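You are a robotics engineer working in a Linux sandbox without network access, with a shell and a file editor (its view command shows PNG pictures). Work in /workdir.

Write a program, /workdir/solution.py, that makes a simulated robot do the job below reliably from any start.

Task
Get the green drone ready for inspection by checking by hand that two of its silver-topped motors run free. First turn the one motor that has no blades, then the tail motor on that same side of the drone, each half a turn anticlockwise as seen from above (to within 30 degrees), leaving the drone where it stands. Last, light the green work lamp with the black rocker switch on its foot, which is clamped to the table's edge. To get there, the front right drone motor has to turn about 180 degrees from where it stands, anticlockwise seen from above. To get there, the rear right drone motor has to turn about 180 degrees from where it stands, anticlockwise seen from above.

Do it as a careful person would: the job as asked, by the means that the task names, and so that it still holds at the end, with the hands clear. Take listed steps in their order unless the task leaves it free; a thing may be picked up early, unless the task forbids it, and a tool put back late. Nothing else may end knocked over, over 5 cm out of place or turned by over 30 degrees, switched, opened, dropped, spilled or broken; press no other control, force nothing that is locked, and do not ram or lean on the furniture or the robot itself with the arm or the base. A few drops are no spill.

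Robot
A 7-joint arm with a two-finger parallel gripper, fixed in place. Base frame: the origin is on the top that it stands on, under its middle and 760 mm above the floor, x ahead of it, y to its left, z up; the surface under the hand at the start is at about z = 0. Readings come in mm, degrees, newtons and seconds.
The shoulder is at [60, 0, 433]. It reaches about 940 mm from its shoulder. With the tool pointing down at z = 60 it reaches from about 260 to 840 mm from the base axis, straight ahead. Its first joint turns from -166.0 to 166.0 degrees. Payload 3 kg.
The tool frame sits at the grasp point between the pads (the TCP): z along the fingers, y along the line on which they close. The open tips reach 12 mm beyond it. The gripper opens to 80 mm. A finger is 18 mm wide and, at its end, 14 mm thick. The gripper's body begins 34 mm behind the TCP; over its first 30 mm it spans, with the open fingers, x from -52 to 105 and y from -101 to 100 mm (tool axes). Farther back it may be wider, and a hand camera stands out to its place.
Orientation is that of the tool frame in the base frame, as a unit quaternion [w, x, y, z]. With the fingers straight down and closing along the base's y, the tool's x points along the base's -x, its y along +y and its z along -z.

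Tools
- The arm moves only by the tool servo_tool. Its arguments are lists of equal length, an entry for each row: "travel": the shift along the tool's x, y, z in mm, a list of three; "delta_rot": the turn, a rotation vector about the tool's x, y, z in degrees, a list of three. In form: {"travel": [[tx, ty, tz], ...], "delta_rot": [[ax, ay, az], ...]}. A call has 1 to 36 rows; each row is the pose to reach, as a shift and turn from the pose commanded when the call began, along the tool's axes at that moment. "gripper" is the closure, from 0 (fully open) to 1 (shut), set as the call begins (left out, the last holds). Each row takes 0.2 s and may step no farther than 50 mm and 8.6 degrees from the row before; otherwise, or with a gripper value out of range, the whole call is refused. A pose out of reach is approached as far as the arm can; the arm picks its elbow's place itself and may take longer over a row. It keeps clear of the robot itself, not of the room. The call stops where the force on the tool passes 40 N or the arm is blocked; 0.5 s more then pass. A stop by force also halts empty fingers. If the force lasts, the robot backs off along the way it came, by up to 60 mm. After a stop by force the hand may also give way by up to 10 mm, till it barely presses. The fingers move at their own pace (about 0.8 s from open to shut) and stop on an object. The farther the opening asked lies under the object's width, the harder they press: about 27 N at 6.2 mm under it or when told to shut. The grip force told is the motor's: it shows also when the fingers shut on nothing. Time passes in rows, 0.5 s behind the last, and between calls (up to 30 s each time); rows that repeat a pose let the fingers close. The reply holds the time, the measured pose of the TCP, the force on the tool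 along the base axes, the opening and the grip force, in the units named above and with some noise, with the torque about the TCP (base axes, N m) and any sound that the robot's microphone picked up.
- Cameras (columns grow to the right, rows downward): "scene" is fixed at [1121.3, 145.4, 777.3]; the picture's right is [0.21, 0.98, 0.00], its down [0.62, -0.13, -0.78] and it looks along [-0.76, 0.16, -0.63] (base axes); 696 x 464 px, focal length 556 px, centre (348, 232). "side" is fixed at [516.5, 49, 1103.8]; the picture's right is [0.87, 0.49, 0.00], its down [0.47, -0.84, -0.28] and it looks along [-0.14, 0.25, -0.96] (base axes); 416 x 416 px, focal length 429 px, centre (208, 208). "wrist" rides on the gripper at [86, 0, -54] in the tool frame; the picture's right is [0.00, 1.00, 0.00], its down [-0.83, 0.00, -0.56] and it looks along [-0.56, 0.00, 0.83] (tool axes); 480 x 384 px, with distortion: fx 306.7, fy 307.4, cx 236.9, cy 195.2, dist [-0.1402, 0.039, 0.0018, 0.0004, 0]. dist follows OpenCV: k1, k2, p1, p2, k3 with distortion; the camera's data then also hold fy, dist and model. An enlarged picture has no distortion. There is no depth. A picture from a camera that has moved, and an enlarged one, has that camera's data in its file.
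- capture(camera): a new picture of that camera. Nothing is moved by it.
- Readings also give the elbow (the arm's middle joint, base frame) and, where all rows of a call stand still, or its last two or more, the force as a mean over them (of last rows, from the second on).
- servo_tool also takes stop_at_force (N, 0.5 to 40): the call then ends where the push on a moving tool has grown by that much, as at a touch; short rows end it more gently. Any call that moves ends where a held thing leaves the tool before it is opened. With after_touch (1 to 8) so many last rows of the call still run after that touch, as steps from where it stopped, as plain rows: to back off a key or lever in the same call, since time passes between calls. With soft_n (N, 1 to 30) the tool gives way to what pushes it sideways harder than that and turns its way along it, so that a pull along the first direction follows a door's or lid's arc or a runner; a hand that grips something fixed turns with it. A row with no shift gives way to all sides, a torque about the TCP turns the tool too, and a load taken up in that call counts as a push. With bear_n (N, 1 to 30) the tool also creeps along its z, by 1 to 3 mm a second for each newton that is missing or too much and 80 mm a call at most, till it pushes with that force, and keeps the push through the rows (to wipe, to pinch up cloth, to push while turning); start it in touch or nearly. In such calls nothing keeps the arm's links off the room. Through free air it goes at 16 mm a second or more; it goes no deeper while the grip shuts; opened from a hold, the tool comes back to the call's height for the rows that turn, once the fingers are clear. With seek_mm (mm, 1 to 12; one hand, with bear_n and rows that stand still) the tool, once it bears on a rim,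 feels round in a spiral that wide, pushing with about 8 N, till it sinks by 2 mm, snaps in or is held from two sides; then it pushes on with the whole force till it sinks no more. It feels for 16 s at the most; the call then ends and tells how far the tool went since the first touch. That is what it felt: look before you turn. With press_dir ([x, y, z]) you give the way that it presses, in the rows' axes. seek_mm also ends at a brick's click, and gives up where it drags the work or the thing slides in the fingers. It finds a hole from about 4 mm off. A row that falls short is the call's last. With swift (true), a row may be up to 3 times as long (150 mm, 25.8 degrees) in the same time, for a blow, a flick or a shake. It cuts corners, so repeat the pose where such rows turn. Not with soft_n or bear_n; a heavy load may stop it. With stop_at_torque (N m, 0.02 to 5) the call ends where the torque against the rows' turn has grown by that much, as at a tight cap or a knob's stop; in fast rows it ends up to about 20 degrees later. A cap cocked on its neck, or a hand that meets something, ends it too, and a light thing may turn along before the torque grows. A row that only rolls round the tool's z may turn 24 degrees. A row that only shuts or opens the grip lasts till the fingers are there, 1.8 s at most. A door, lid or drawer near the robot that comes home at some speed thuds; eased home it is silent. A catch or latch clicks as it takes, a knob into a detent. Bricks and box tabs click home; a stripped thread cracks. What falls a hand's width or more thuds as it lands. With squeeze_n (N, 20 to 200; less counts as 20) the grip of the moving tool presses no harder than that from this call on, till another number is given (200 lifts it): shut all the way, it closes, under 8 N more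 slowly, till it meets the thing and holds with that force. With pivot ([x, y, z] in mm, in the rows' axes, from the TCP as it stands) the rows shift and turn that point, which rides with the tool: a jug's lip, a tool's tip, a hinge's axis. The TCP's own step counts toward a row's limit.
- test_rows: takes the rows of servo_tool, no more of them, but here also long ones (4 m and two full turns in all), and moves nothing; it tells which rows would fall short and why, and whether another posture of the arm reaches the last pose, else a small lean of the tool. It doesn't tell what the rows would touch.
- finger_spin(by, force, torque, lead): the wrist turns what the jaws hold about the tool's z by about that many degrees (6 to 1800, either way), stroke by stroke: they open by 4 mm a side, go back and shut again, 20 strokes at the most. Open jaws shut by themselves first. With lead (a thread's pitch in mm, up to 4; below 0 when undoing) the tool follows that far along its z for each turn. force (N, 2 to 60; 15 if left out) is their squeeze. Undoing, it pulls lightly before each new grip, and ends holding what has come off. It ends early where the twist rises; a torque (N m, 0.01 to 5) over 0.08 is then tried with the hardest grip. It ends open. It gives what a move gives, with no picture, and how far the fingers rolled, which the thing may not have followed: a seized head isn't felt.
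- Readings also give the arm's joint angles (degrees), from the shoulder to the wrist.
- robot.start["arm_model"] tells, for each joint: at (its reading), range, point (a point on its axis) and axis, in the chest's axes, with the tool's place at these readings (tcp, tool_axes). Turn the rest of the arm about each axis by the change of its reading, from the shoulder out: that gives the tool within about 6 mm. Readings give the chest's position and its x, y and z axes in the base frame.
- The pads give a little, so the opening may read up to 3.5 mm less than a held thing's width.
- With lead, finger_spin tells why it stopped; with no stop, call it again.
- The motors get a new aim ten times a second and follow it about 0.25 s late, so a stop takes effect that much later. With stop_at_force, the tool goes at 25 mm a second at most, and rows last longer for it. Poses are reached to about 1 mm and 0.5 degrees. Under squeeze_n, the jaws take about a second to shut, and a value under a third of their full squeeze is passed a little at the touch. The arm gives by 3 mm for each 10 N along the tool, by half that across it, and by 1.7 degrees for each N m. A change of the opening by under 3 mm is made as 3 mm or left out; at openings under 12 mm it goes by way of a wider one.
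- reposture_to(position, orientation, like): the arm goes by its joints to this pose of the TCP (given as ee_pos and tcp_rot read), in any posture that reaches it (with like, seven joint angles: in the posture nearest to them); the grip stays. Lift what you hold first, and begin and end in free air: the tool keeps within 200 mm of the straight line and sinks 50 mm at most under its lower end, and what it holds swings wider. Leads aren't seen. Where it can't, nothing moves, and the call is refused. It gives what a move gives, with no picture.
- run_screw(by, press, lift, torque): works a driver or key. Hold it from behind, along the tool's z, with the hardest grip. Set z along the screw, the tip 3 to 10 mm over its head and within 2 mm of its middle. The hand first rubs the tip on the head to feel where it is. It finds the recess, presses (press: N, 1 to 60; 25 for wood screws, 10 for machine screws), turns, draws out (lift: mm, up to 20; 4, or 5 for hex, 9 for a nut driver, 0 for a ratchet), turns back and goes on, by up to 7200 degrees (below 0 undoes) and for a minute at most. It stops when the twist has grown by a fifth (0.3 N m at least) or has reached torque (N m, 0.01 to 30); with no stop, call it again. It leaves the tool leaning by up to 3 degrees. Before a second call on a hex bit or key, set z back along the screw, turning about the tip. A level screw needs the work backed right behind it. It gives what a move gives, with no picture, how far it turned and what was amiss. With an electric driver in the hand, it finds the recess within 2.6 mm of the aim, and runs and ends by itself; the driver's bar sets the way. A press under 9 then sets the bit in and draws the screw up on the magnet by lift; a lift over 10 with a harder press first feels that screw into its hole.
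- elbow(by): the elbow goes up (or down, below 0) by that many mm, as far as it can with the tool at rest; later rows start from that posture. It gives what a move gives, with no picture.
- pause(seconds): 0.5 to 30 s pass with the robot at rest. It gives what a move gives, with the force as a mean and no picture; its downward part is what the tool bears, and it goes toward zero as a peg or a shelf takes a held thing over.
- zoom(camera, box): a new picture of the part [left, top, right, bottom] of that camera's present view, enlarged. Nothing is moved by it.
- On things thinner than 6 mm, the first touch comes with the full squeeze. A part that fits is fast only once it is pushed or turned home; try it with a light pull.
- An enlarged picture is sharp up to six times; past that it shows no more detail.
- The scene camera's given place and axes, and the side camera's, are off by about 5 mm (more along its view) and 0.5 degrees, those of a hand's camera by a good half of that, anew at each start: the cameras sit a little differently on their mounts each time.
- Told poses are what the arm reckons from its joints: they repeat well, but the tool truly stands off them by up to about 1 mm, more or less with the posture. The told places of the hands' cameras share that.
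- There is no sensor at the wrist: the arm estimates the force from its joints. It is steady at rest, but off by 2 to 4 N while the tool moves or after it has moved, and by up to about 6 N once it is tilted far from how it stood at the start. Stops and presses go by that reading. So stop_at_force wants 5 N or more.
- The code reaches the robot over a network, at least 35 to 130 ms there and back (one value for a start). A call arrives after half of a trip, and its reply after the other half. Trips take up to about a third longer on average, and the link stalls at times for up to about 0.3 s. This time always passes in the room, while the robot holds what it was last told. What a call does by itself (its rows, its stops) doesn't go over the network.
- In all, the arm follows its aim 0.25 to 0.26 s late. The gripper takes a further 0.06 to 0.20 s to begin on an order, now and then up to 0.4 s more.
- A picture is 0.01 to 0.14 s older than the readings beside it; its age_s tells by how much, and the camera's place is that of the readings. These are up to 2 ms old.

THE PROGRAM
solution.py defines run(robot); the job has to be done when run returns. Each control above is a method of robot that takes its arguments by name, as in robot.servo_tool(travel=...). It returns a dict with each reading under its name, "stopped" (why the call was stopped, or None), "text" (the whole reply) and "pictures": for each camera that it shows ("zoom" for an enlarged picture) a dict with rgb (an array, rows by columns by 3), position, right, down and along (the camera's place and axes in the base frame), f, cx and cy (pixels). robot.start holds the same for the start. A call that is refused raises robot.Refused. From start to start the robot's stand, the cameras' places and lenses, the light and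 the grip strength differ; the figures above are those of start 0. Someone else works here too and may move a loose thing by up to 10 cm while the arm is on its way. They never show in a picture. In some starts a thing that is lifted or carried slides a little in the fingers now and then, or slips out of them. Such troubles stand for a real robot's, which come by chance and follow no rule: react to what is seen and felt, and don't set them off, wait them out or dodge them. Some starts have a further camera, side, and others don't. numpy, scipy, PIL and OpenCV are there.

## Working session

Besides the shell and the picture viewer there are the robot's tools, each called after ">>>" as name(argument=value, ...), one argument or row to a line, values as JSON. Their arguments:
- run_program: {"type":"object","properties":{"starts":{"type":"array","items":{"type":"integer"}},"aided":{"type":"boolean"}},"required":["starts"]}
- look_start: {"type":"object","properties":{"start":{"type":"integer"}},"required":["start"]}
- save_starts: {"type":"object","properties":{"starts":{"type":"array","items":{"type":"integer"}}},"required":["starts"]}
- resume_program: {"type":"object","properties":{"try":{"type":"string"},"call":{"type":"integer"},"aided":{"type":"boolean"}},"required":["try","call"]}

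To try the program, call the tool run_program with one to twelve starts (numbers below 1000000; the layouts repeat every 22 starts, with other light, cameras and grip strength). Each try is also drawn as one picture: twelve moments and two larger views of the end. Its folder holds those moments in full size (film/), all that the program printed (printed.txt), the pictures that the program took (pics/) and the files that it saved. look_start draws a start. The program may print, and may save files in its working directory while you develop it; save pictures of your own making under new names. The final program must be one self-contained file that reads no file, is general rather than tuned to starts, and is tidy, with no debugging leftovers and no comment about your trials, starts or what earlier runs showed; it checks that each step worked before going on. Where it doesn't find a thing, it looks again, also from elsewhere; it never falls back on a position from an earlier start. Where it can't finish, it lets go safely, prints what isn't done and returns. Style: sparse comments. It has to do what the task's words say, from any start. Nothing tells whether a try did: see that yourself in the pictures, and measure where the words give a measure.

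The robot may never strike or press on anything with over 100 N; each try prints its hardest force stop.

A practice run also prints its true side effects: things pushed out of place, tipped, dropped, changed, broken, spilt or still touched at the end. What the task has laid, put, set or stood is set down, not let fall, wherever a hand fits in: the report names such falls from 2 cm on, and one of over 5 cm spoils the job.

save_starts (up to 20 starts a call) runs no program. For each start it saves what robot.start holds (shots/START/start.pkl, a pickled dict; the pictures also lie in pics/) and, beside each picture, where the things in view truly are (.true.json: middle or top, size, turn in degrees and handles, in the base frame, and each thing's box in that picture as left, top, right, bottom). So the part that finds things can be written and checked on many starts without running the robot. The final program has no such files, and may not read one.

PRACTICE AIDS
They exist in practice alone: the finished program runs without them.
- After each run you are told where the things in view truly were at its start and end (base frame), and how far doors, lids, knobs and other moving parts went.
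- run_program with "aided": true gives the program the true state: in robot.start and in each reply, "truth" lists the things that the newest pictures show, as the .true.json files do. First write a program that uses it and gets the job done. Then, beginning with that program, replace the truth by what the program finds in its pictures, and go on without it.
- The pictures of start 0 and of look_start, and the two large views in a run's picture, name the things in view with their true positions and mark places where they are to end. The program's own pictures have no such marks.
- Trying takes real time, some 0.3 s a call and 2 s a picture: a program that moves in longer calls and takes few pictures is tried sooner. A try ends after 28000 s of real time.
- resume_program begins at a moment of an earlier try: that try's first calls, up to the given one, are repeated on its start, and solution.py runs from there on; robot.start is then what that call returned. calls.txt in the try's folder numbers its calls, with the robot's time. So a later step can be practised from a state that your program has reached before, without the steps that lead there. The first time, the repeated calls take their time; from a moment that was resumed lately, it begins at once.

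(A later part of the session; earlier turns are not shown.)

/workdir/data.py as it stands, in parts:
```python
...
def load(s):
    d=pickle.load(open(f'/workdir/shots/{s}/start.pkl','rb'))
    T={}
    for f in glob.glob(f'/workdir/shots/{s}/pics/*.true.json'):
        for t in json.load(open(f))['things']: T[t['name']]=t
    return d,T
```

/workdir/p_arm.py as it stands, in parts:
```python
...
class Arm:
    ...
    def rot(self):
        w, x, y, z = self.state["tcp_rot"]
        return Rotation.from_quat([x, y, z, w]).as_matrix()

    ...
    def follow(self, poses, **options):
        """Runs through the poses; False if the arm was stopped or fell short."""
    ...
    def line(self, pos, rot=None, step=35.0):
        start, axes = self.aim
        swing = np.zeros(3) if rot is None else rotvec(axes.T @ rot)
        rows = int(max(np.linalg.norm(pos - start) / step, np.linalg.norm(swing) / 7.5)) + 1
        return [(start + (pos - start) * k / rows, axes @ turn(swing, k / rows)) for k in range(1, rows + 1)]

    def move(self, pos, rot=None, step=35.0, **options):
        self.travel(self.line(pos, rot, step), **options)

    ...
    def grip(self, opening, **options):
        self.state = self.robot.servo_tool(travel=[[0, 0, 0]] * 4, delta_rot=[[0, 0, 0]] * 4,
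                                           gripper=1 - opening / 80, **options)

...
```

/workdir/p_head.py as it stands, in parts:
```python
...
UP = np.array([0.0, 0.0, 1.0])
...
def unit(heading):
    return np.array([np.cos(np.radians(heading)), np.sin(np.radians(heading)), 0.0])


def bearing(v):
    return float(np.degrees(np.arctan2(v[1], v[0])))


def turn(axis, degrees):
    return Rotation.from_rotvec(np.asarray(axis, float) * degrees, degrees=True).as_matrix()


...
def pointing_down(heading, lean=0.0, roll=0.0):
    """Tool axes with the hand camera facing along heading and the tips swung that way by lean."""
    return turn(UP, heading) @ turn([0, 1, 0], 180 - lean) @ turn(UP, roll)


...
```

View /workdir/v/a.png

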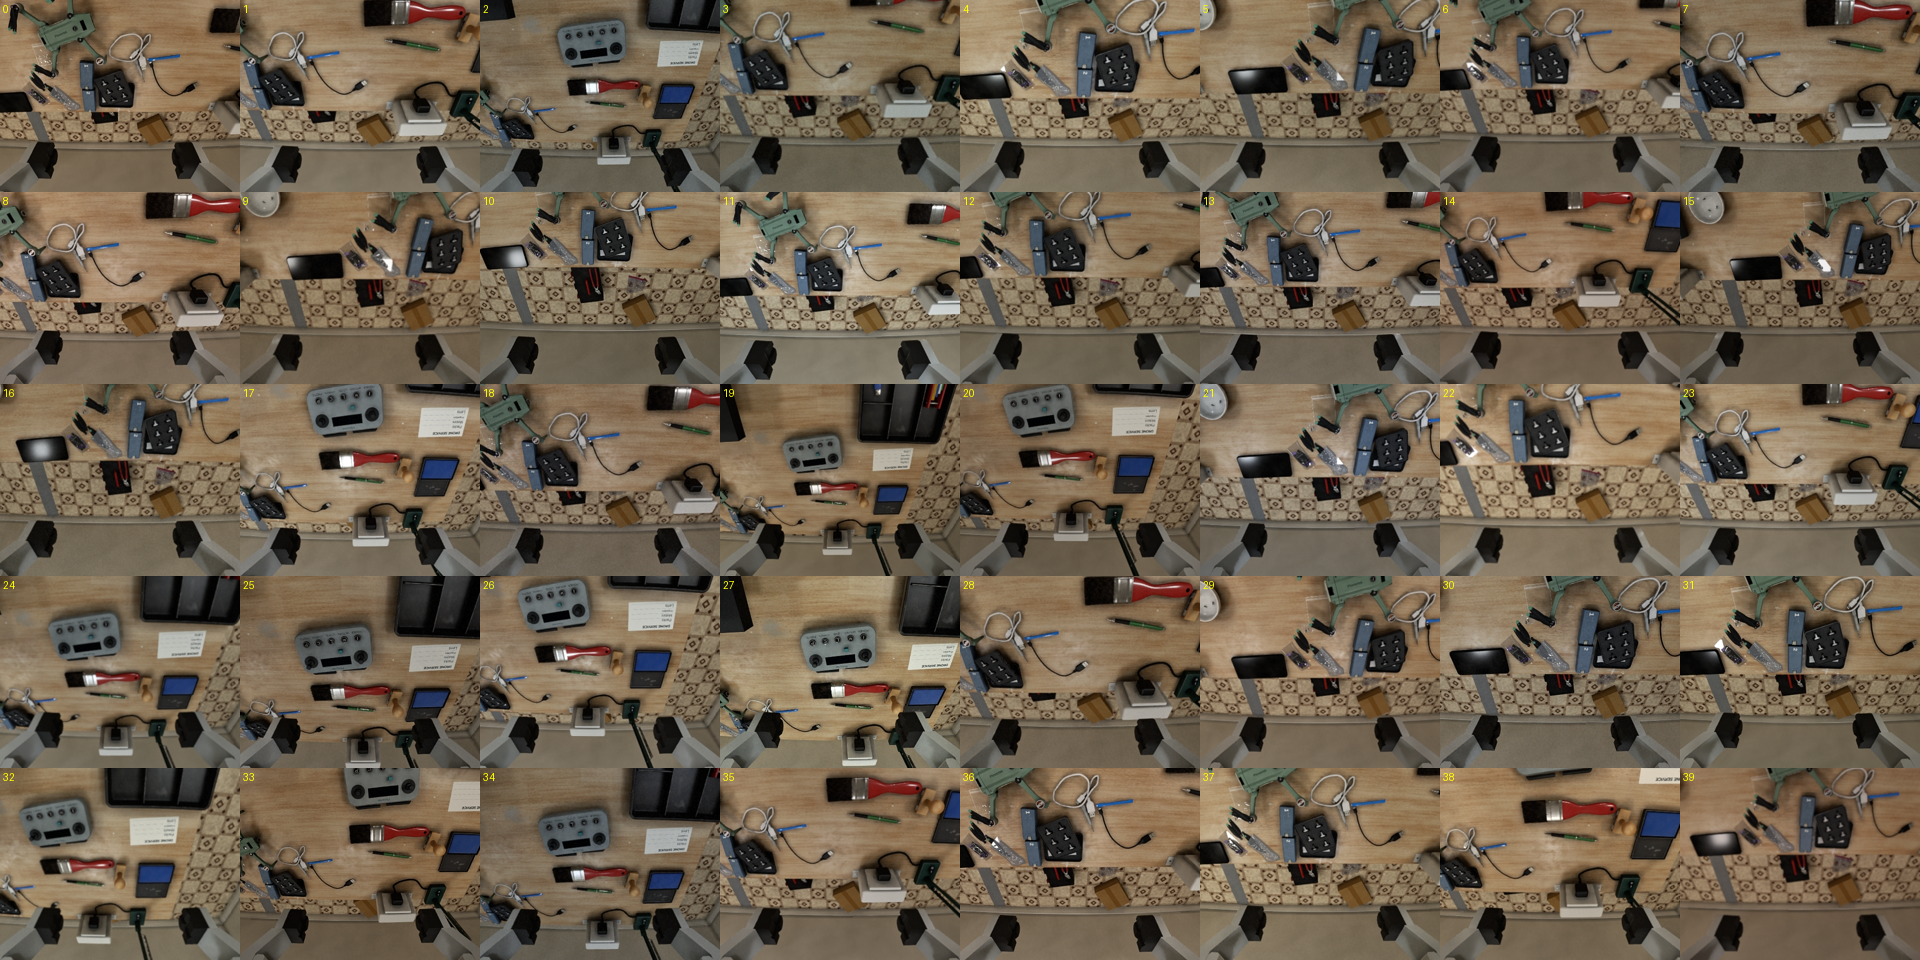

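View /workdir/v/b.png

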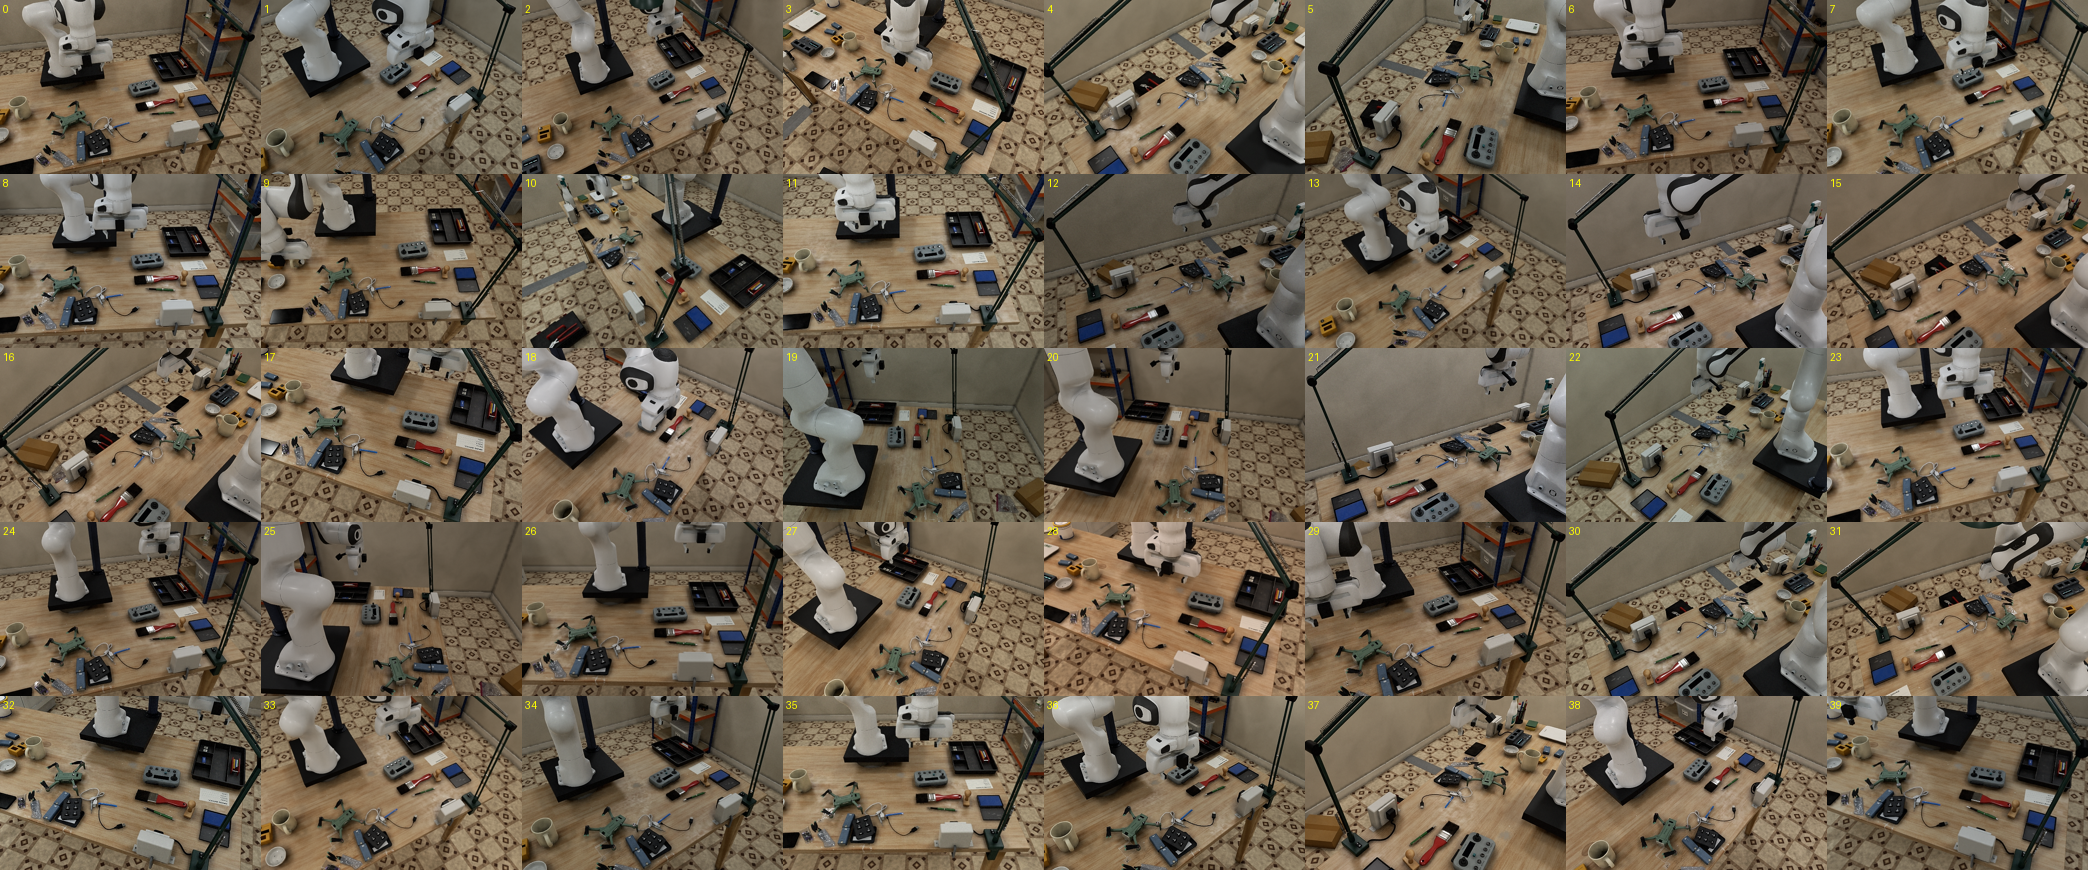

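```bash
cd /workdir && sed -e "s/^        print(tag, l\['time_s'\].*/        if l['stopped'] and tag!='press': print(tag, l['stopped'])/" -e "s/; print(a.state\['text'\].split('\\\\n')\[-2:\], list(a.state))/; print(a.state.get('heard'), a.state['stopped'])/" ex4.py > ex5.py && diff ex4.py ex5.py; cat p_head.py p_arm.py ex5.py > solution.py
```

```text
11c11
<         print(tag, l['time_s'], l['ee_pos'], a.pos-a.aim[0], l['joint angles'], 'sw', round(a.swivel(a.joints)), l['wrist_force'], l['opening'], l['stopped'])
---
>         if l['stopped'] and tag!='press': print(tag, l['stopped'])
57c57
<     a.follow(a.line(p-7*UP,R,1.5),stop_at_force=10); rep('press'); print(a.state['text'].split('\n')[-2:], list(a.state))
---
>     a.follow(a.line(p-7*UP,R,1.5),stop_at_force=10); rep('press'); print(a.state.get('heard'), a.state['stopped'])
```

>>> run_program(
  starts=[2,8,19,22,27,39],
  aided=true,
)

```text
start 2: the program ran to its end; ended at 129 s after 105 calls; force stops 0; side effects: none; picture: runs/011_start2/film.png
truly, at the start (base frame, mm): front right drone motor middle [445.0, 48.0, 48.0], turned to 0.0 degrees (shut 0.0, open 360.0); rear right drone motor middle [482.0, -70.0, 34.0], turned to 0.0 degrees (shut 0.0, open 360.0); work lamp switch middle [570.0, 610.0, 28.0], turned to -0.0 degrees (shut 0.0, open 20.0); throttle stick middle [231.0, 440.0, 50.0], turned to -0.0 degrees (shut 0.0, open 25.0); yaw stick middle [245.0, 325.0, 50.0], turned to -0.0 degrees (shut 0.0, open 25.0); camera tilt slider middle [215.0, 395.0, 36.0], slid to 0.0 (shut 0.0, open 32.0); remote's MOTORS button middle [190.0, 404.0, 33.0], slid to -0.0 (shut 0.0, open 2.0); remote's LEVEL button middle [193.0, 377.0, 33.0], slid to -0.0 (shut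 0.0, open 2.0); remote's POWER button middle [186.0, 432.0, 33.0], slid to -0.0 (shut 0.0, open 2.0); remote's COMPASS button middle [197.0, 349.0, 33.0], slid to -0.0 (shut 0.0, open 2.0); remote's PHOTO button middle [200.0, 321.0, 33.0], slid to -0.0 (shut 0.0, open 2.0); drone remote middle [225.0, 381.0, 16.0], turned -83.0 degrees; dusting brush middle [355.0, 410.0, 8.0], turned -87.0 degrees; rubber stamp middle [380.0, 540.0, 39.0], turned -10.0 degrees; pen middle [425.0, 420.0, 5.0], turned -98.0 degrees; usb stick middle [32.0, 554.0, 9.0], turned 6.0 degrees
truly, at the end (base frame, mm): front right drone motor middle [444.0, 49.0, 48.0], turned to 180.4 degrees (shut 0.0, open 360.0); work lamp switch middle [570.0, 610.0, 28.0], turned to 20.0 degrees (shut 0.0, open 20.0); green work lamp plug middle [573.0, 450.0, 58.0], turned -90.0 degrees; green work lamp cord middle [548.0, 502.0, 6.0]; rubber stamp middle [380.0, 540.0, 39.0], turned -10.0 degrees; pen middle [425.0, 420.0, 5.0], turned -98.0 degrees; ink pad middle [420.0, 650.0, 8.0], turned -90.0 degrees; dusting brush middle [355.0, 410.0, 8.0], turned -87.0 degrees; black usb plug middle [539.0, 292.0, 4.0], turned 130.0 degrees; throttle stick middle [231.0, 440.0, 50.0], turned to -0.0 degrees (shut 0.0, open 25.0); service card middle [250.0, 630.0, 0.0], turned -86.0 degrees; drone remote middle [225.0, 381.0, 16.0], turned -83.0 degrees; yaw stick middle [245.0, 325.0, 50.0], turned to -0.0 degrees (shut 0.0, open 25.0); black usb lead middle [536.0, 217.0, 2.0]; blue pry stick middle [454.0, 203.0, 3.0], turned 99.0 degrees; white usb plug middle [463.0, 149.0, 4.0], turned 15.0 degrees
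truly, parts that move: front right drone motor turns from 0 (shut) to 360 (open) degrees: 0 at the start, -0.3 to 180.5 on the way, 180.4 at the end; rear right drone motor turns from 0 (shut) to 360 (open) degrees: 0 at the start, -1.7 to 176.9 on the way, 176.9 at the end; work lamp switch turns from 0 (shut) to 20 (open) degrees: -0 at the start, -0 to 20 on the way, 20 at the end; throttle stick turns from 0 (shut) to 25 (open) degrees: -0 at the start, -0 to -0 on the way, -0 at the end; yaw stick turns from 0 (shut) to 25 (open) degrees: -0 at the start, -0 to -0 on the way, -0 at the end; camera tilt slider slides from 0 (shut) to 32 (open) mm: 0 at the start, 0 to 0 on the way, 0 at the end; remote's MOTORS button slides from 0 (shut) to 2 (open) mm: -0 at the start, -0 to -0 on the way, -0 at the end; remote's LEVEL button slides from 0 (shut) to 2 (open) mm: -0 at the start, -0 to -0 on the way, -0 at the end
click None

start 8: the program ran to its end; ended at 125 s after 104 calls; force stops 0; side effects: none; picture: runs/011_start8/film.png
truly, at the start (base frame, mm): front right drone motor middle [445.0, 48.0, 48.0], turned to 0.0 degrees (shut 0.0, open 360.0); rear right drone motor middle [482.0, -70.0, 34.0], turned to 0.0 degrees (shut 0.0, open 360.0); work lamp switch middle [570.0, 610.0, 28.0], turned to -0.0 degrees (shut 0.0, open 20.0); blue pry stick middle [454.0, 203.0, 3.0], turned 99.0 degrees; small black plug middle [472.0, 172.0, 3.0], turned -155.0 degrees; white usb plug middle [463.0, 149.0, 4.0], turned 15.0 degrees; yaw stick middle [245.0, 325.0, 50.0], turned to -0.0 degrees (shut 0.0, open 25.0); white usb lead middle [426.0, 121.0, 7.0]; small white plug middle [444.0, 128.0, 3.0], turned -41.0 degrees;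 small screwdriver middle [490.0, 145.0, 4.0], turned 24.0 degrees; black usb lead middle [536.0, 217.0, 2.0]; black usb plug middle [539.0, 292.0, 4.0], turned 130.0 degrees; lens filter middle [498.0, 82.0, 23.0], turned 21.0 degrees; front right drone arm middle [437.0, 43.0, 35.0], turned to 90.0 degrees (shut 0.0, open 90.0); lens filter middle [524.0, 92.0, 20.0], turned 21.0 degrees; dusting brush middle [355.0, 410.0, 8.0], turned -87.0 degrees
truly, at the end (base frame, mm): front right drone motor middle [445.0, 48.0, 48.0], turned to 178.6 degrees (shut 0.0, open 360.0); rear right drone motor middle [482.0, -70.0, 34.0], turned to 179.2 degrees (shut 0.0, open 360.0); work lamp switch middle [570.0, 610.0, 28.0], turned to 20.0 degrees (shut 0.0, open 20.0); green work lamp plug middle [573.0, 450.0, 58.0], turned -90.0 degrees; green work lamp cord middle [548.0, 502.0, 6.0]; rubber stamp middle [380.0, 540.0, 39.0], turned -10.0 degrees; pen middle [425.0, 420.0, 5.0], turned -98.0 degrees; ink pad middle [420.0, 650.0, 8.0], turned -90.0 degrees; dusting brush middle [355.0, 410.0, 8.0], turned -87.0 degrees; black usb plug middle [539.0, 292.0, 4.0], turned 130.0 degrees; throttle stick middle [231.0, 440.0, 50.0], turned to -0.0 degrees (shut 0.0, open 25.0); service card middle [250.0, 630.0, 0.0], turned -86.0 degrees; drone remote middle [225.0, 381.0, 16.0], turned -83.0 degrees; yaw stick middle [245.0, 325.0, 50.0], turned to -0.0 degrees (shut 0.0, open 25.0); remote's POWER button middle [186.0, 432.0, 33.0], slid to -0.0 (shut 0.0, open 2.0); black usb lead middle [536.0, 217.0, 2.0]
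truly, parts that move: front right drone motor turns from 0 (shut) to 360 (open) degrees: 0 at the start, -0.6 to 178.7 on the way, 178.6 at the end; rear right drone motor turns from 0 (shut) to 360 (open) degrees: 0 at the start, -0.5 to 179.2 on the way, 179.2 at the end; work lamp switch turns from 0 (shut) to 20 (open) degrees: -0 at the start, -0 to 20 on the way, 20 at the end; yaw stick turns from 0 (shut) to 25 (open) degrees: -0 at the start, -0 to -0 on the way, -0 at the end; front right drone arm turns from 0 (shut) to 90 (open) degrees: 90 at the start, 89.5 to 90 on the way, 90 at the end; front left drone motor turns from 0 (shut) to 360 (open) degrees: -0 at the start, -0 to -0 on the way, -0 at the end; drone power button slides from 0 (shut) to 2 (open) mm: -0 at the start, -0 to -0 on the way, -0 at the end; plain right-hand front propeller turns from 0 (shut) to 360 (open) degrees: -0 at the start, -0 to -0 on the way, -0 at the end
click stopped in row 15: the force on the tool changed by as much as was asked; the commanded pose now lies on the row's line, as far along as the tool got

start 19: the program ran to its end; ended at 127 s after 104 calls; force stops 0; side effects: none; picture: runs/011_start19/film.png
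truly, at the start (base frame, mm): front right drone motor middle [445.0, 48.0, 48.0], turned to 0.0 degrees (shut 0.0, open 360.0); rear right drone motor middle [482.0, -69.0, 34.0], turned to 0.0 degrees (shut 0.0, open 360.0); work lamp switch middle [570.0, 610.0, 28.0], turned to -0.0 degrees (shut 0.0, open 20.0); throttle stick middle [231.0, 440.0, 50.0], turned to -0.0 degrees (shut 0.0, open 25.0); remote's POWER button middle [186.0, 432.0, 33.0], slid to -0.0 (shut 0.0, open 2.0); remote's MOTORS button middle [190.0, 405.0, 33.0], slid to -0.0 (shut 0.0, open 2.0); camera tilt slider middle [215.0, 396.0, 36.0], slid to 0.0 (shut 0.0, open 32.0); remote's LEVEL button middle [193.0, 377.0, 33.0], slid to -0.0 (shut 0.0, open 2.0); remote's COMPASS button middle [197.0, 349.0, 33.0], slid to -0.0 (shut 0.0, open 2.0); yaw stick middle [245.0, 325.0, 50.0], turned to -0.0 degrees (shut 0.0, open 25.0); remote's PHOTO button middle [200.0, 321.0, 33.0], slid to -0.0 (shut 0.0, open 2.0); drone remote middle [225.0, 381.0, 16.0], turned -83.0 degrees; usb stick middle [32.0, 554.0, 9.0], turned 6.0 degrees; parts tray middle [32.0, 627.0, 18.0], turned 0.0 degrees; memory card middle [-35.0, 554.0, 5.0], turned 3.0 degrees; service card middle [250.0, 630.0, 0.0], turned -86.0 degrees
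truly, at the end (base frame, mm): front right drone motor middle [445.0, 49.0, 48.0], turned to 180.4 degrees (shut 0.0, open 360.0); rear right drone motor middle [483.0, -68.0, 34.0], turned to 174.8 degrees (shut 0.0, open 360.0); work lamp switch middle [570.0, 610.0, 28.0], turned to 20.0 degrees (shut 0.0, open 20.0); green work lamp plug middle [573.0, 450.0, 58.0], turned -90.0 degrees; green work lamp cord middle [547.0, 502.0, 6.0]; rubber stamp middle [380.0, 540.0, 39.0], turned -10.0 degrees; pen middle [425.0, 420.0, 5.0], turned -98.0 degrees; ink pad middle [420.0, 650.0, 8.0], turned -90.0 degrees; dusting brush middle [355.0, 410.0, 8.0], turned -87.0 degrees; black usb plug middle [539.0, 292.0, 4.0], turned 130.0 degrees; throttle stick middle [231.0, 440.0, 50.0], turned to -0.0 degrees (shut 0.0, open 25.0); service card middle [250.0, 630.0, 0.0], turned -86.0 degrees; drone remote middle [225.0, 381.0, 16.0], turned -83.0 degrees; yaw stick middle [245.0, 325.0, 50.0], turned to -0.0 degrees (shut 0.0, open 25.0); black usb lead middle [536.0, 217.0, 2.0]; blue pry stick middle [454.0, 203.0, 3.0], turned 99.0 degrees
truly, parts that move: front right drone motor turns from 0 (shut) to 360 (open) degrees: 0 at the start, -0.1 to 180.5 on the way, 180.4 at the end; rear right drone motor turns from 0 (shut) to 360 (open) degrees: 0 at the start, -1.2 to 175.2 on the way, 174.8 at the end; work lamp switch turns from 0 (shut) to 20 (open) degrees: -0 at the start, -0 to 20 on the way, 20 at the end; throttle stick turns from 0 (shut) to 25 (open) degrees: -0 at the start, -0 to -0 on the way, -0 at the end; remote's POWER button slides from 0 (shut) to 2 (open) mm: -0 at the start, -0 to -0 on the way, -0 at the end; remote's MOTORS button slides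 from 0 (shut) to 2 (open) mm: -0 at the start, -0 to -0 on the way, -0 at the end; camera tilt slider slides from 0 (shut) to 32 (open) mm: 0 at the start, 0 to 0 on the way, 0 at the end; remote's LEVEL button slides from 0 (shut) to 2 (open) mm: -0 at the start, -0 to -0 on the way, -0 at the end
click None

start 22: the program ran to its end; ended at 122 s after 104 calls; force stops 0; side effects: none; picture: runs/011_start22/film.png
truly, at the start (base frame, mm): front right drone motor middle [445.0, 98.0, 48.0], turned to 0.0 degrees (shut 0.0, open 360.0); rear right drone motor middle [482.0, -20.0, 34.0], turned to 0.0 degrees (shut 0.0, open 360.0); work lamp switch middle [570.0, 660.0, 28.0], turned to -0.0 degrees (shut 0.0, open 20.0); lens filter middle [498.0, 132.0, 23.0], turned 21.0 degrees; lens filter middle [524.0, 142.0, 20.0], turned 21.0 degrees; front right drone arm middle [437.0, 93.0, 35.0], turned to 90.0 degrees (shut 0.0, open 90.0); lens filter middle [510.0, 102.0, 22.0], turned 21.0 degrees; lens filter middle [536.0, 112.0, 18.0], turned 22.0 degrees; lens filter middle [550.0, 153.0, 16.0], turned 21.0 degrees; filter case middle [534.0, 128.0, 16.0], turned 21.0 degrees; lens filter middle [563.0, 122.0, 15.0], turned 21.0 degrees; battery catch middle [530.0, 54.0, 18.0], slid to -0.0 (shut 0.0, open 2.0); small screwdriver middle [490.0, 195.0, 4.0], turned 24.0 degrees; filter case lid middle [564.0, 132.0, 5.0], turned 88.0 degrees; white usb plug middle [463.0, 199.0, 4.0], turned 15.0 degrees; drone battery middle [498.0, 58.0, 10.0], turned -6.0 degrees
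truly, at the end (base frame, mm): front right drone motor middle [446.0, 98.0, 48.0], turned to 178.6 degrees (shut 0.0, open 360.0); work lamp switch middle [570.0, 660.0, 28.0], turned to 20.0 degrees (shut 0.0, open 20.0); green work lamp plug middle [573.0, 500.0, 58.0], turned -90.0 degrees; green work lamp cord middle [548.0, 552.0, 6.0]; rubber stamp middle [380.0, 590.0, 39.0], turned -10.0 degrees; pen middle [425.0, 470.0, 5.0], turned -98.0 degrees; ink pad middle [420.0, 700.0, 8.0], turned -90.0 degrees; dusting brush middle [355.0, 460.0, 8.0], turned -87.0 degrees; black usb plug middle [539.0, 342.0, 4.0], turned 130.0 degrees; throttle stick middle [231.0, 490.0, 50.0], turned to -0.0 degrees (shut 0.0, open 25.0); service card middle [250.0, 680.0, 0.0], turned -86.0 degrees; camera tilt slider middle [215.0, 445.0, 36.0], slid to 0.0 (shut 0.0, open 32.0); drone remote middle [225.0, 431.0, 16.0], turned -83.0 degrees; yaw stick middle [245.0, 375.0, 50.0], turned to -0.0 degrees (shut 0.0, open 25.0); remote's POWER button middle [186.0, 482.0, 33.0], slid to -0.0 (shut 0.0, open 2.0); remote's MOTORS button middle [190.0, 454.0, 33.0], slid to -0.0 (shut 0.0, open 2.0)
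truly, parts that move: front right drone motor turns from 0 (shut) to 360 (open) degrees: 0 at the start, -0.7 to 178.6 on the way, 178.6 at the end; rear right drone motor turns from 0 (shut) to 360 (open) degrees: 0 at the start, -0.6 to 176.7 on the way, 176.6 at the end; work lamp switch turns from 0 (shut) to 20 (open) degrees: -0 at the start, -0 to 20 on the way, 20 at the end; front right drone arm turns from 0 (shut) to 90 (open) degrees: 90 at the start, 89.2 to 90 on the way, 89.9 at the end; battery catch slides from 0 (shut) to 2 (open) mm: -0 at the start, -0 to -0 on the way, -0 at the end; plain right-hand front propeller turns from 0 (shut) to 360 (open) degrees: -0 at the start, -0 to -0 on the way, -0 at the end; plain right-hand front propeller turns from 0 (shut) to 360 (open) degrees: -0 at the start, -0 to -0 on the way, -0 at the end; drone camera turns from 0 (shut) to 80 (open) degrees: 0 at the start, 0 to 0 on the way, 0 at the end
click stopped in row 14: the force on the tool changed by as much as was asked; the commanded pose now lies on the row's line, as far along as the tool got

start 27: the program ran to its end; ended at 133 s after 105 calls; force stops 0; side effects: none; picture: runs/011_start27/film.png
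truly, at the start (base frame, mm): front right drone motor middle [445.0, 48.0, 48.0], turned to 0.0 degrees (shut 0.0, open 360.0); rear right drone motor middle [482.0, -70.0, 34.0], turned to 0.0 degrees (shut 0.0, open 360.0); work lamp switch middle [570.0, 610.0, 28.0], turned to -0.0 degrees (shut 0.0, open 20.0); throttle stick middle [231.0, 440.0, 50.0], turned to -0.0 degrees (shut 0.0, open 25.0); remote's LEVEL button middle [193.0, 377.0, 33.0], slid to -0.0 (shut 0.0, open 2.0); remote's MOTORS button middle [190.0, 404.0, 33.0], slid to -0.0 (shut 0.0, open 2.0); camera tilt slider middle [215.0, 395.0, 36.0], slid to 0.0 (shut 0.0, open 32.0); yaw stick middle [245.0, 325.0, 50.0], turned to -0.0 degrees (shut 0.0, open 25.0); remote's COMPASS button middle [197.0, 349.0, 33.0], slid to -0.0 (shut 0.0, open 2.0); remote's POWER button middle [186.0, 432.0, 33.0], slid to -0.0 (shut 0.0, open 2.0); remote's PHOTO button middle [200.0, 321.0, 33.0], slid to -0.0 (shut 0.0, open 2.0); drone remote middle [225.0, 381.0, 16.0], turned -83.0 degrees; dusting brush middle [355.0, 410.0, 8.0], turned -87.0 degrees; usb stick middle [32.0, 554.0, 9.0], turned 6.0 degrees; memory card middle [-35.0, 554.0, 5.0], turned 3.0 degrees; rubber stamp middle [380.0, 540.0, 39.0], turned -10.0 degrees
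truly, at the end (base frame, mm): front right drone motor middle [452.0, 51.0, 48.0], turned to 179.5 degrees (shut 0.0, open 360.0); rear right drone motor middle [485.0, -68.0, 34.0], turned to 257.9 degrees (shut 0.0, open 360.0); work lamp switch middle [570.0, 610.0, 28.0], turned to 20.0 degrees (shut 0.0, open 20.0); green work lamp plug middle [573.0, 450.0, 58.0], turned -90.0 degrees; green work lamp cord middle [548.0, 502.0, 6.0]; rubber stamp middle [380.0, 540.0, 39.0], turned -10.0 degrees; pen middle [425.0, 420.0, 5.0], turned -98.0 degrees; ink pad middle [420.0, 650.0, 8.0], turned -90.0 degrees; dusting brush middle [355.0, 410.0, 8.0], turned -87.0 degrees; black usb plug middle [539.0, 292.0, 4.0], turned 130.0 degrees; throttle stick middle [231.0, 440.0, 50.0], turned to -0.0 degrees (shut 0.0, open 25.0); service card middle [250.0, 630.0, 0.0], turned -86.0 degrees; drone remote middle [225.0, 381.0, 16.0], turned -83.0 degrees; yaw stick middle [245.0, 325.0, 50.0], turned to -0.0 degrees (shut 0.0, open 25.0); black usb lead middle [536.0, 217.0, 2.0]; blue pry stick middle [454.0, 203.0, 3.0], turned 99.0 degrees
truly, parts that move: front right drone motor turns from 0 (shut) to 360 (open) degrees: 0 at the start, -0.2 to 179.5 on the way, 179.5 at the end; rear right drone motor turns from 0 (shut) to 360 (open) degrees: 0 at the start, -0.4 to 257.9 on the way, 257.9 at the end; work lamp switch turns from 0 (shut) to 20 (open) degrees: -0 at the start, -0 to 20 on the way, 20 at the end; throttle stick turns from 0 (shut) to 25 (open) degrees: -0 at the start, -0 to -0 on the way, -0 at the end; remote's LEVEL button slides from 0 (shut) to 2 (open) mm: -0 at the start, -0 to -0 on the way, -0 at the end; remote's MOTORS button slides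 from 0 (shut) to 2 (open) mm: -0 at the start, -0 to -0 on the way, -0 at the end; camera tilt slider slides from 0 (shut) to 32 (open) mm: 0 at the start, 0 to 0 on the way, 0 at the end; yaw stick turns from 0 (shut) to 25 (open) degrees: -0 at the start, -0 to -0 on the way, -0 at the end
click None

start 39: the program ran to its end; ended at 128 s after 104 calls; force stops 0; side effects: none; picture: runs/011_start39/film.png
truly, at the start (base frame, mm): front right drone motor middle [445.0, 48.0, 48.0], turned to 0.0 degrees (shut 0.0, open 360.0); rear right drone motor middle [482.0, -69.0, 34.0], turned to 0.0 degrees (shut 0.0, open 360.0); work lamp switch middle [570.0, 610.0, 28.0], turned to -0.0 degrees (shut 0.0, open 20.0); plain right-hand rear propeller middle [473.0, -86.0, 42.0], turned to 0.0 degrees (shut 0.0, open 360.0); plain right-hand rear propeller middle [473.0, -86.0, 40.0], turned to 0.0 degrees (shut 0.0, open 360.0); front right drone arm middle [437.0, 43.0, 35.0], turned to 90.0 degrees (shut 0.0, open 90.0); rear right drone arm middle [459.0, -64.0, 26.0], turned to 52.0 degrees (shut 0.0, open 52.0); battery catch middle [530.0, 5.0, 18.0], slid to -0.0 (shut 0.0, open 2.0); lens filter middle [510.0, 52.0, 22.0], turned 21.0 degrees; green drone middle [384.0, -21.0, 22.0], turned 108.0 degrees; drone battery middle [498.0, 8.0, 10.0], turned -6.0 degrees; lens filter middle [498.0, 82.0, 23.0], turned 21.0 degrees; plain right-hand front propeller middle [307.0, -16.0, 54.0], turned to -0.0 degrees (shut 0.0, open 360.0); lens filter middle [536.0, 62.0, 18.0], turned 22.0 degrees; plain right-hand front propeller middle [303.0, -16.0, 56.0], turned to -0.0 degrees (shut 0.0, open 360.0); drone battery flap middle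 [403.0, -80.0, 19.0], turned to -0.0 degrees (shut 0.0, open 115.0)
truly, at the end (base frame, mm): front right drone motor middle [444.0, 48.0, 48.0], turned to 179.6 degrees (shut 0.0, open 360.0); work lamp switch middle [570.0, 610.0, 28.0], turned to 20.0 degrees (shut 0.0, open 20.0); green work lamp plug middle [573.0, 450.0, 58.0], turned -90.0 degrees; green work lamp cord middle [547.0, 502.0, 6.0]; rubber stamp middle [380.0, 540.0, 39.0], turned -10.0 degrees; pen middle [425.0, 420.0, 5.0], turned -98.0 degrees; ink pad middle [420.0, 650.0, 8.0], turned -90.0 degrees; dusting brush middle [355.0, 410.0, 8.0], turned -87.0 degrees; black usb plug middle [539.0, 292.0, 4.0], turned 130.0 degrees; throttle stick middle [231.0, 440.0, 50.0], turned to -0.0 degrees (shut 0.0, open 25.0); service card middle [250.0, 630.0, 0.0], turned -86.0 degrees; drone remote middle [225.0, 381.0, 16.0], turned -83.0 degrees; yaw stick middle [245.0, 325.0, 50.0], turned to -0.0 degrees (shut 0.0, open 25.0); remote's POWER button middle [186.0, 432.0, 33.0], slid to -0.0 (shut 0.0, open 2.0); remote's MOTORS button middle [190.0, 405.0, 33.0], slid to -0.0 (shut 0.0, open 2.0); black usb lead middle [536.0, 217.0, 2.0]
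truly, parts that move: front right drone motor turns from 0 (shut) to 360 (open) degrees: 0 at the start, -0.1 to 179.6 on the way, 179.6 at the end; rear right drone motor turns from 0 (shut) to 360 (open) degrees: 0 at the start, 0 to 178.7 on the way, 178.6 at the end; work lamp switch turns from 0 (shut) to 20 (open) degrees: -0 at the start, -0 to 20 on the way, 20 at the end; plain right-hand rear propeller turns from 0 (shut) to 360 (open) degrees: 0 at the start, -0.3 to 0 on the way, -0.3 at the end; plain right-hand rear propeller turns from 0 (shut) to 360 (open) degrees: 0 at the start, 0 to 0 on the way, 0 at the end; front right drone arm turns from 0 (shut) to 90 (open) degrees: 90 at the start, 89.6 to 90 on the way, 90 at the end; rear right drone arm turns from 0 (shut) to 52 (open) degrees: 52 at the start, 51.7 to 52 on the way, 52 at the end; battery catch slides from 0 (shut) to 2 (open) mm: -0 at the start, -0 to -0 on the way, -0 at the end
click None
```

```bash
cd /workdir && python3 -c "
import pickle,numpy as np
from PIL import Image
L=pickle.load(open('runs/011_start27/log.pkl','rb'))
ims=[]
for l in L:
    if l['tag'] in('fr','rr'):
        T={}
        for t in l['truth'] or []:
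            if 'right' in t['name']: T.setdefault(t['name'],[]).append((t.get('pivot'),t.get('now')))
        print(l['tag'],l['pos'],{k:v for k,v in T.items()})
        ims.append(l['pic']['rgb'])
M=Image.new('RGB',(4*480,3*384))
for k,i in enumerate(ims): M.paste(Image.fromarray(i),((k%4)*480,(k//4)*384))
M.save('v/a.png')
"; sed -n 55,95p runs/011_start27/calls.txt | cut -c1-220
```

```text
fr [444.9  47.4 102.5] {'front right drone motor': [([445.0, 48.0, 52.0], 0.0)], 'rear right drone motor': [([482.0, -70.0, 38.0], 0.0)], 'front right drone arm': [([400.0, 9.0, 40.0], 90.0)]}
fr [444.9  47.7 101.9] {'front right drone motor': [([445.0, 48.0, 52.0], 0.0)], 'front right drone arm': [([400.0, 9.0, 40.0], 90.0)], 'rear right drone arm': [([420.0, -51.0, 31.0], 52.0)]}
fr [445.1  47.3 101.5] {'front right drone motor': [([445.0, 48.0, 52.0], 0.0)], 'rear right drone motor': [([482.0, -70.0, 38.0], 0.0)], 'front right drone arm': [([400.0, 9.0, 40.0], 90.0)], 'rear right drone arm': [([420.0, -51.0, 31.0], 52.0)]}
fr [444.9  47.7 102.2] {'front right drone motor': [([445.0, 48.0, 52.0], 89.5)], 'rear right drone motor': [([482.0, -69.0, 38.0], 0.0)], 'front right drone arm': [([400.0, 9.0, 40.0], 89.7)], 'rear right drone arm': [([420.0, -51.0, 31.0], 52.0)]}
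fr [445.1  47.6 101.3] {'front right drone motor': [([445.0, 48.0, 52.0], 179.5)], 'rear right drone motor': [([482.0, -70.0, 38.0], 0.0)], 'front right drone arm': [([400.0, 9.0, 40.0], 90.0)], 'rear right drone arm': [([420.0, -52.0, 31.0], 52.0)]}
rr [482.1 -69.9  87.5] {'front right drone motor': [([445.0, 48.0, 52.0], 179.5)], 'rear right drone motor': [([482.0, -70.0, 38.0], 0.0)], 'plain right-hand rear propeller': [([487.0, -72.0, 38.0], -0.0), ([479.0, -67.0, 38.0], 0.0)], 'rear right drone arm': [([420.0, -52.0, 31.0], 52.0)], 'plain right-hand green-tipped propeller': [(None, None)]}
rr [481.7 -69.4  87.4] {'front right drone motor': [([444.0, 54.0, 52.0], 179.5)], 'rear right drone motor': [([485.0, -63.0, 38.0], 84.8)], 'plain right-hand rear propeller': [([487.0, -59.0, 38.0], 3.7), ([482.0, -67.0, 38.0], -1.4)], 'rear right drone arm': [([422.0, -47.0, 31.0], 51.9)], 'plain right-hand green-tipped propeller': [(None, None)]}
rr [482.  -69.5  87.6] {'front right drone motor': [([444.0, 54.0, 52.0], 179.5)], 'rear right drone motor': [([485.0, -63.0, 38.0], 84.8)], 'plain right-hand rear propeller': [([487.0, -59.0, 38.0], 3.7), ([482.0, -67.0, 38.0], -1.4)], 'rear right drone arm': [([422.0, -47.0, 31.0], 51.9)], 'plain right-hand green-tipped propeller': [(None, None)]}
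rr [482.  -69.9  87.8] {'front right drone motor': [([452.0, 51.0, 52.0], 179.5)], 'rear right drone motor': [([485.0, -68.0, 38.0], 257.9)], 'plain right-hand rear propeller': [([482.0, -72.0, 38.0], -25.6), ([489.0, -65.0, 38.0], -9.6)], 'rear right drone arm': [([423.0, -47.0, 31.0], 52.0)], 'plain right-hand green-tipped propeller': [(None, None)]}
rr [482.1 -69.6  87.9] {'front right drone motor': [([452.0, 51.0, 52.0], 179.5)], 'rear right drone motor': [([485.0, -68.0, 38.0], 257.9)], 'plain right-hand rear propeller': [([482.0, -72.0, 38.0], -25.6), ([489.0, -65.0, 38.0], -9.6)], 'rear right drone arm': [([423.0, -47.0, 31.0], 52.0)], 'plain right-hand green-tipped propeller': [(None, None), (None, None)]}
rr [482.  -69.9  88. ] {'front right drone motor': [([452.0, 51.0, 52.0], 179.5)], 'rear right drone motor': [([485.0, -68.0, 38.0], 257.9)], 'plain right-hand rear propeller': [([482.0, -72.0, 38.0], -25.6), ([489.0, -65.0, 38.0], -9.6)], 'rear right drone arm': [([423.0, -47.0, 31.0], 52.0)], 'plain right-hand green-tipped propeller': [(None, None)]}
55 77.2 s servo_tool
56 79.4 s servo_tool
57 82.4 s servo_tool
58 84.0 s servo_tool
59 85.5 s servo_tool
60 86.5 s servo_tool
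61 86.6 s capture
62 86.8 s zoom
63 92.4 s servo_tool
64 92.5 s capture
65 92.7 s zoom
66 93.7 s servo_tool
67 95.1 s servo_tool
68 97.8 s servo_tool
69 100.8 s servo_tool
70 102.6 s servo_tool
71 104.1 s servo_tool
72 105.3 s servo_tool
73 105.4 s capture
74 105.5 s zoom
75 107.1 s servo_tool
76 107.2 s capture
77 107.4 s zoom
78 109.6 s servo_tool
79 109.7 s capture
80 109.9 s zoom
81 111.3 s servo_tool
82 112.5 s reposture_to
83 114.2 s servo_tool
84 115.8 s servo_tool
85 117.4 s servo_tool
86 119.2 s servo_tool
87 119.3 s capture
88 119.5 s zoom
89 121.1 s servo_tool
90 121.2 s capture
91 121.4 s zoom
92 121.5 s capture
93 123.1 s servo_tool
94 123.3 s capture
95 123.4 s zoom
```

View /workdir/v/a.png

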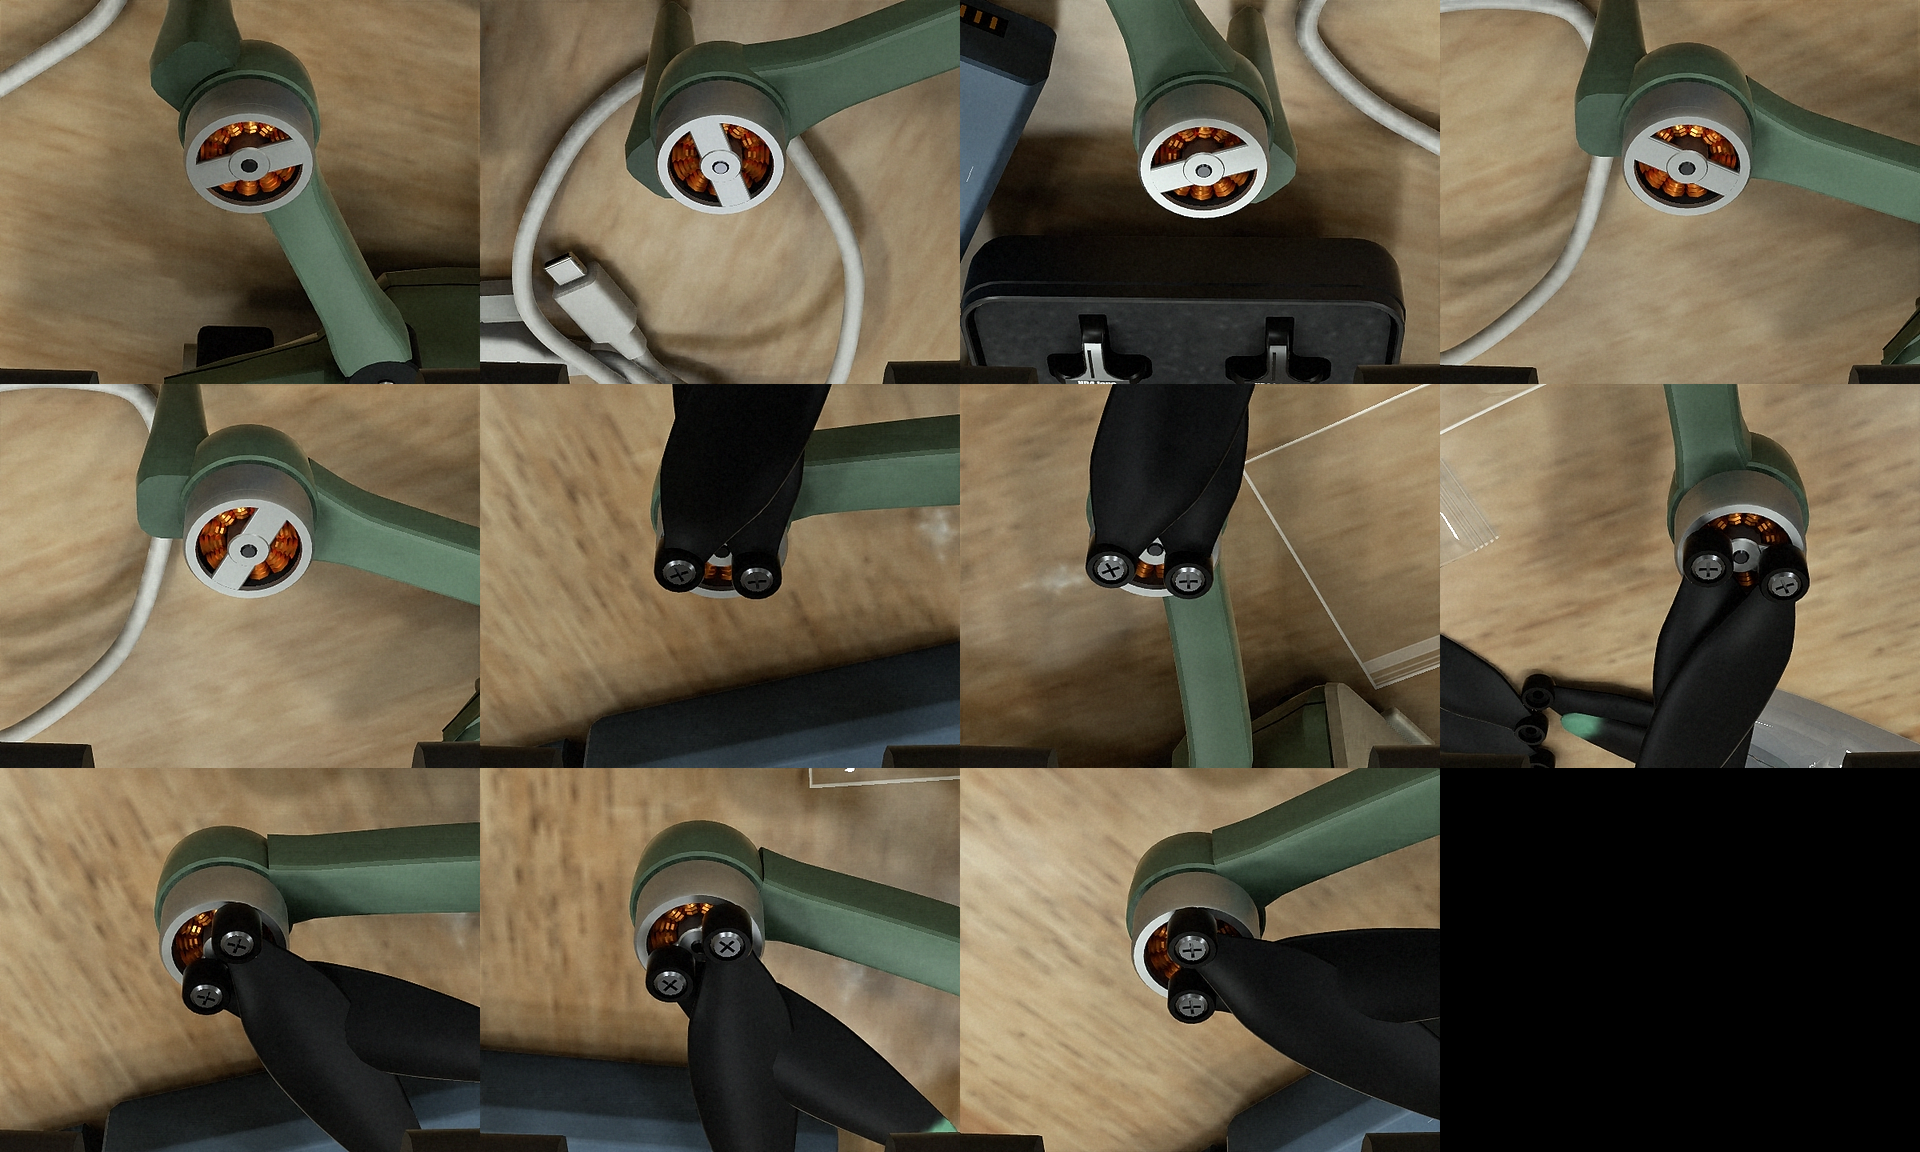

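```bash
cd /workdir && sed -n 44,62p runs/011_start27/calls.txt; cat > ex6.py <<'EOF'


def run(robot):
    np.set_printoptions(precision=1,suppress=True,linewidth=200)
    a = Arm.__new__(Arm); a.robot=robot; a.state=robot.start; a.aim=a.pos,a.rot
    def rep(tag):
        l=a.state
        z=robot.capture(camera='wrist')
        T=[(t['name'][:14],t['pivot'],t['now']) for t in z['truth'] if t['name'] in('rear right drone motor','plain right-hand rear propeller')]
        print(tag,l['ee_pos'],round(bearing(a.rot[:,1])-90,1),l['wrist_force'],l['opening'],l['grip_force'],l['stopped'],T)
    m=np.array([482,-70,38.]); h=68; off=unit(68)*6
    rep('start')
    a.move(m+off+25*UP,pointing_down(h)); rep('pre')
    ok=a.follow(a.line(m+off+7*UP,pointing_down(h),5),stop_at_force=8); rep('down')
    a.grip(0,squeeze_n=20); rep('grip')
    p,R=a.aim
    a.follow([(p-off+turn(UP,90*i/12)@off,R@turn(UP,-90*i/12)) for i in range(1,13)]); rep('turned')
    a.grip(30); rep('open')
    a.move(a.aim[0]+20*UP,step=10); rep('up')
EOF
cat p_head.py p_arm.py ex6.py > solution.py
```

```text
44 65.1 s capture
45 65.2 s zoom
46 66.2 s servo_tool
47 68.5 s servo_tool
48 69.7 s reposture_to
49 71.4 s servo_tool
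50 72.4 s servo_tool
51 74.4 s servo_tool
52 74.6 s capture
53 74.7 s zoom
54 75.7 s servo_tool
55 77.2 s servo_tool
56 79.4 s servo_tool
57 82.4 s servo_tool
58 84.0 s servo_tool
59 85.5 s servo_tool
60 86.5 s servo_tool
61 86.6 s capture
62 86.8 s zoom
```

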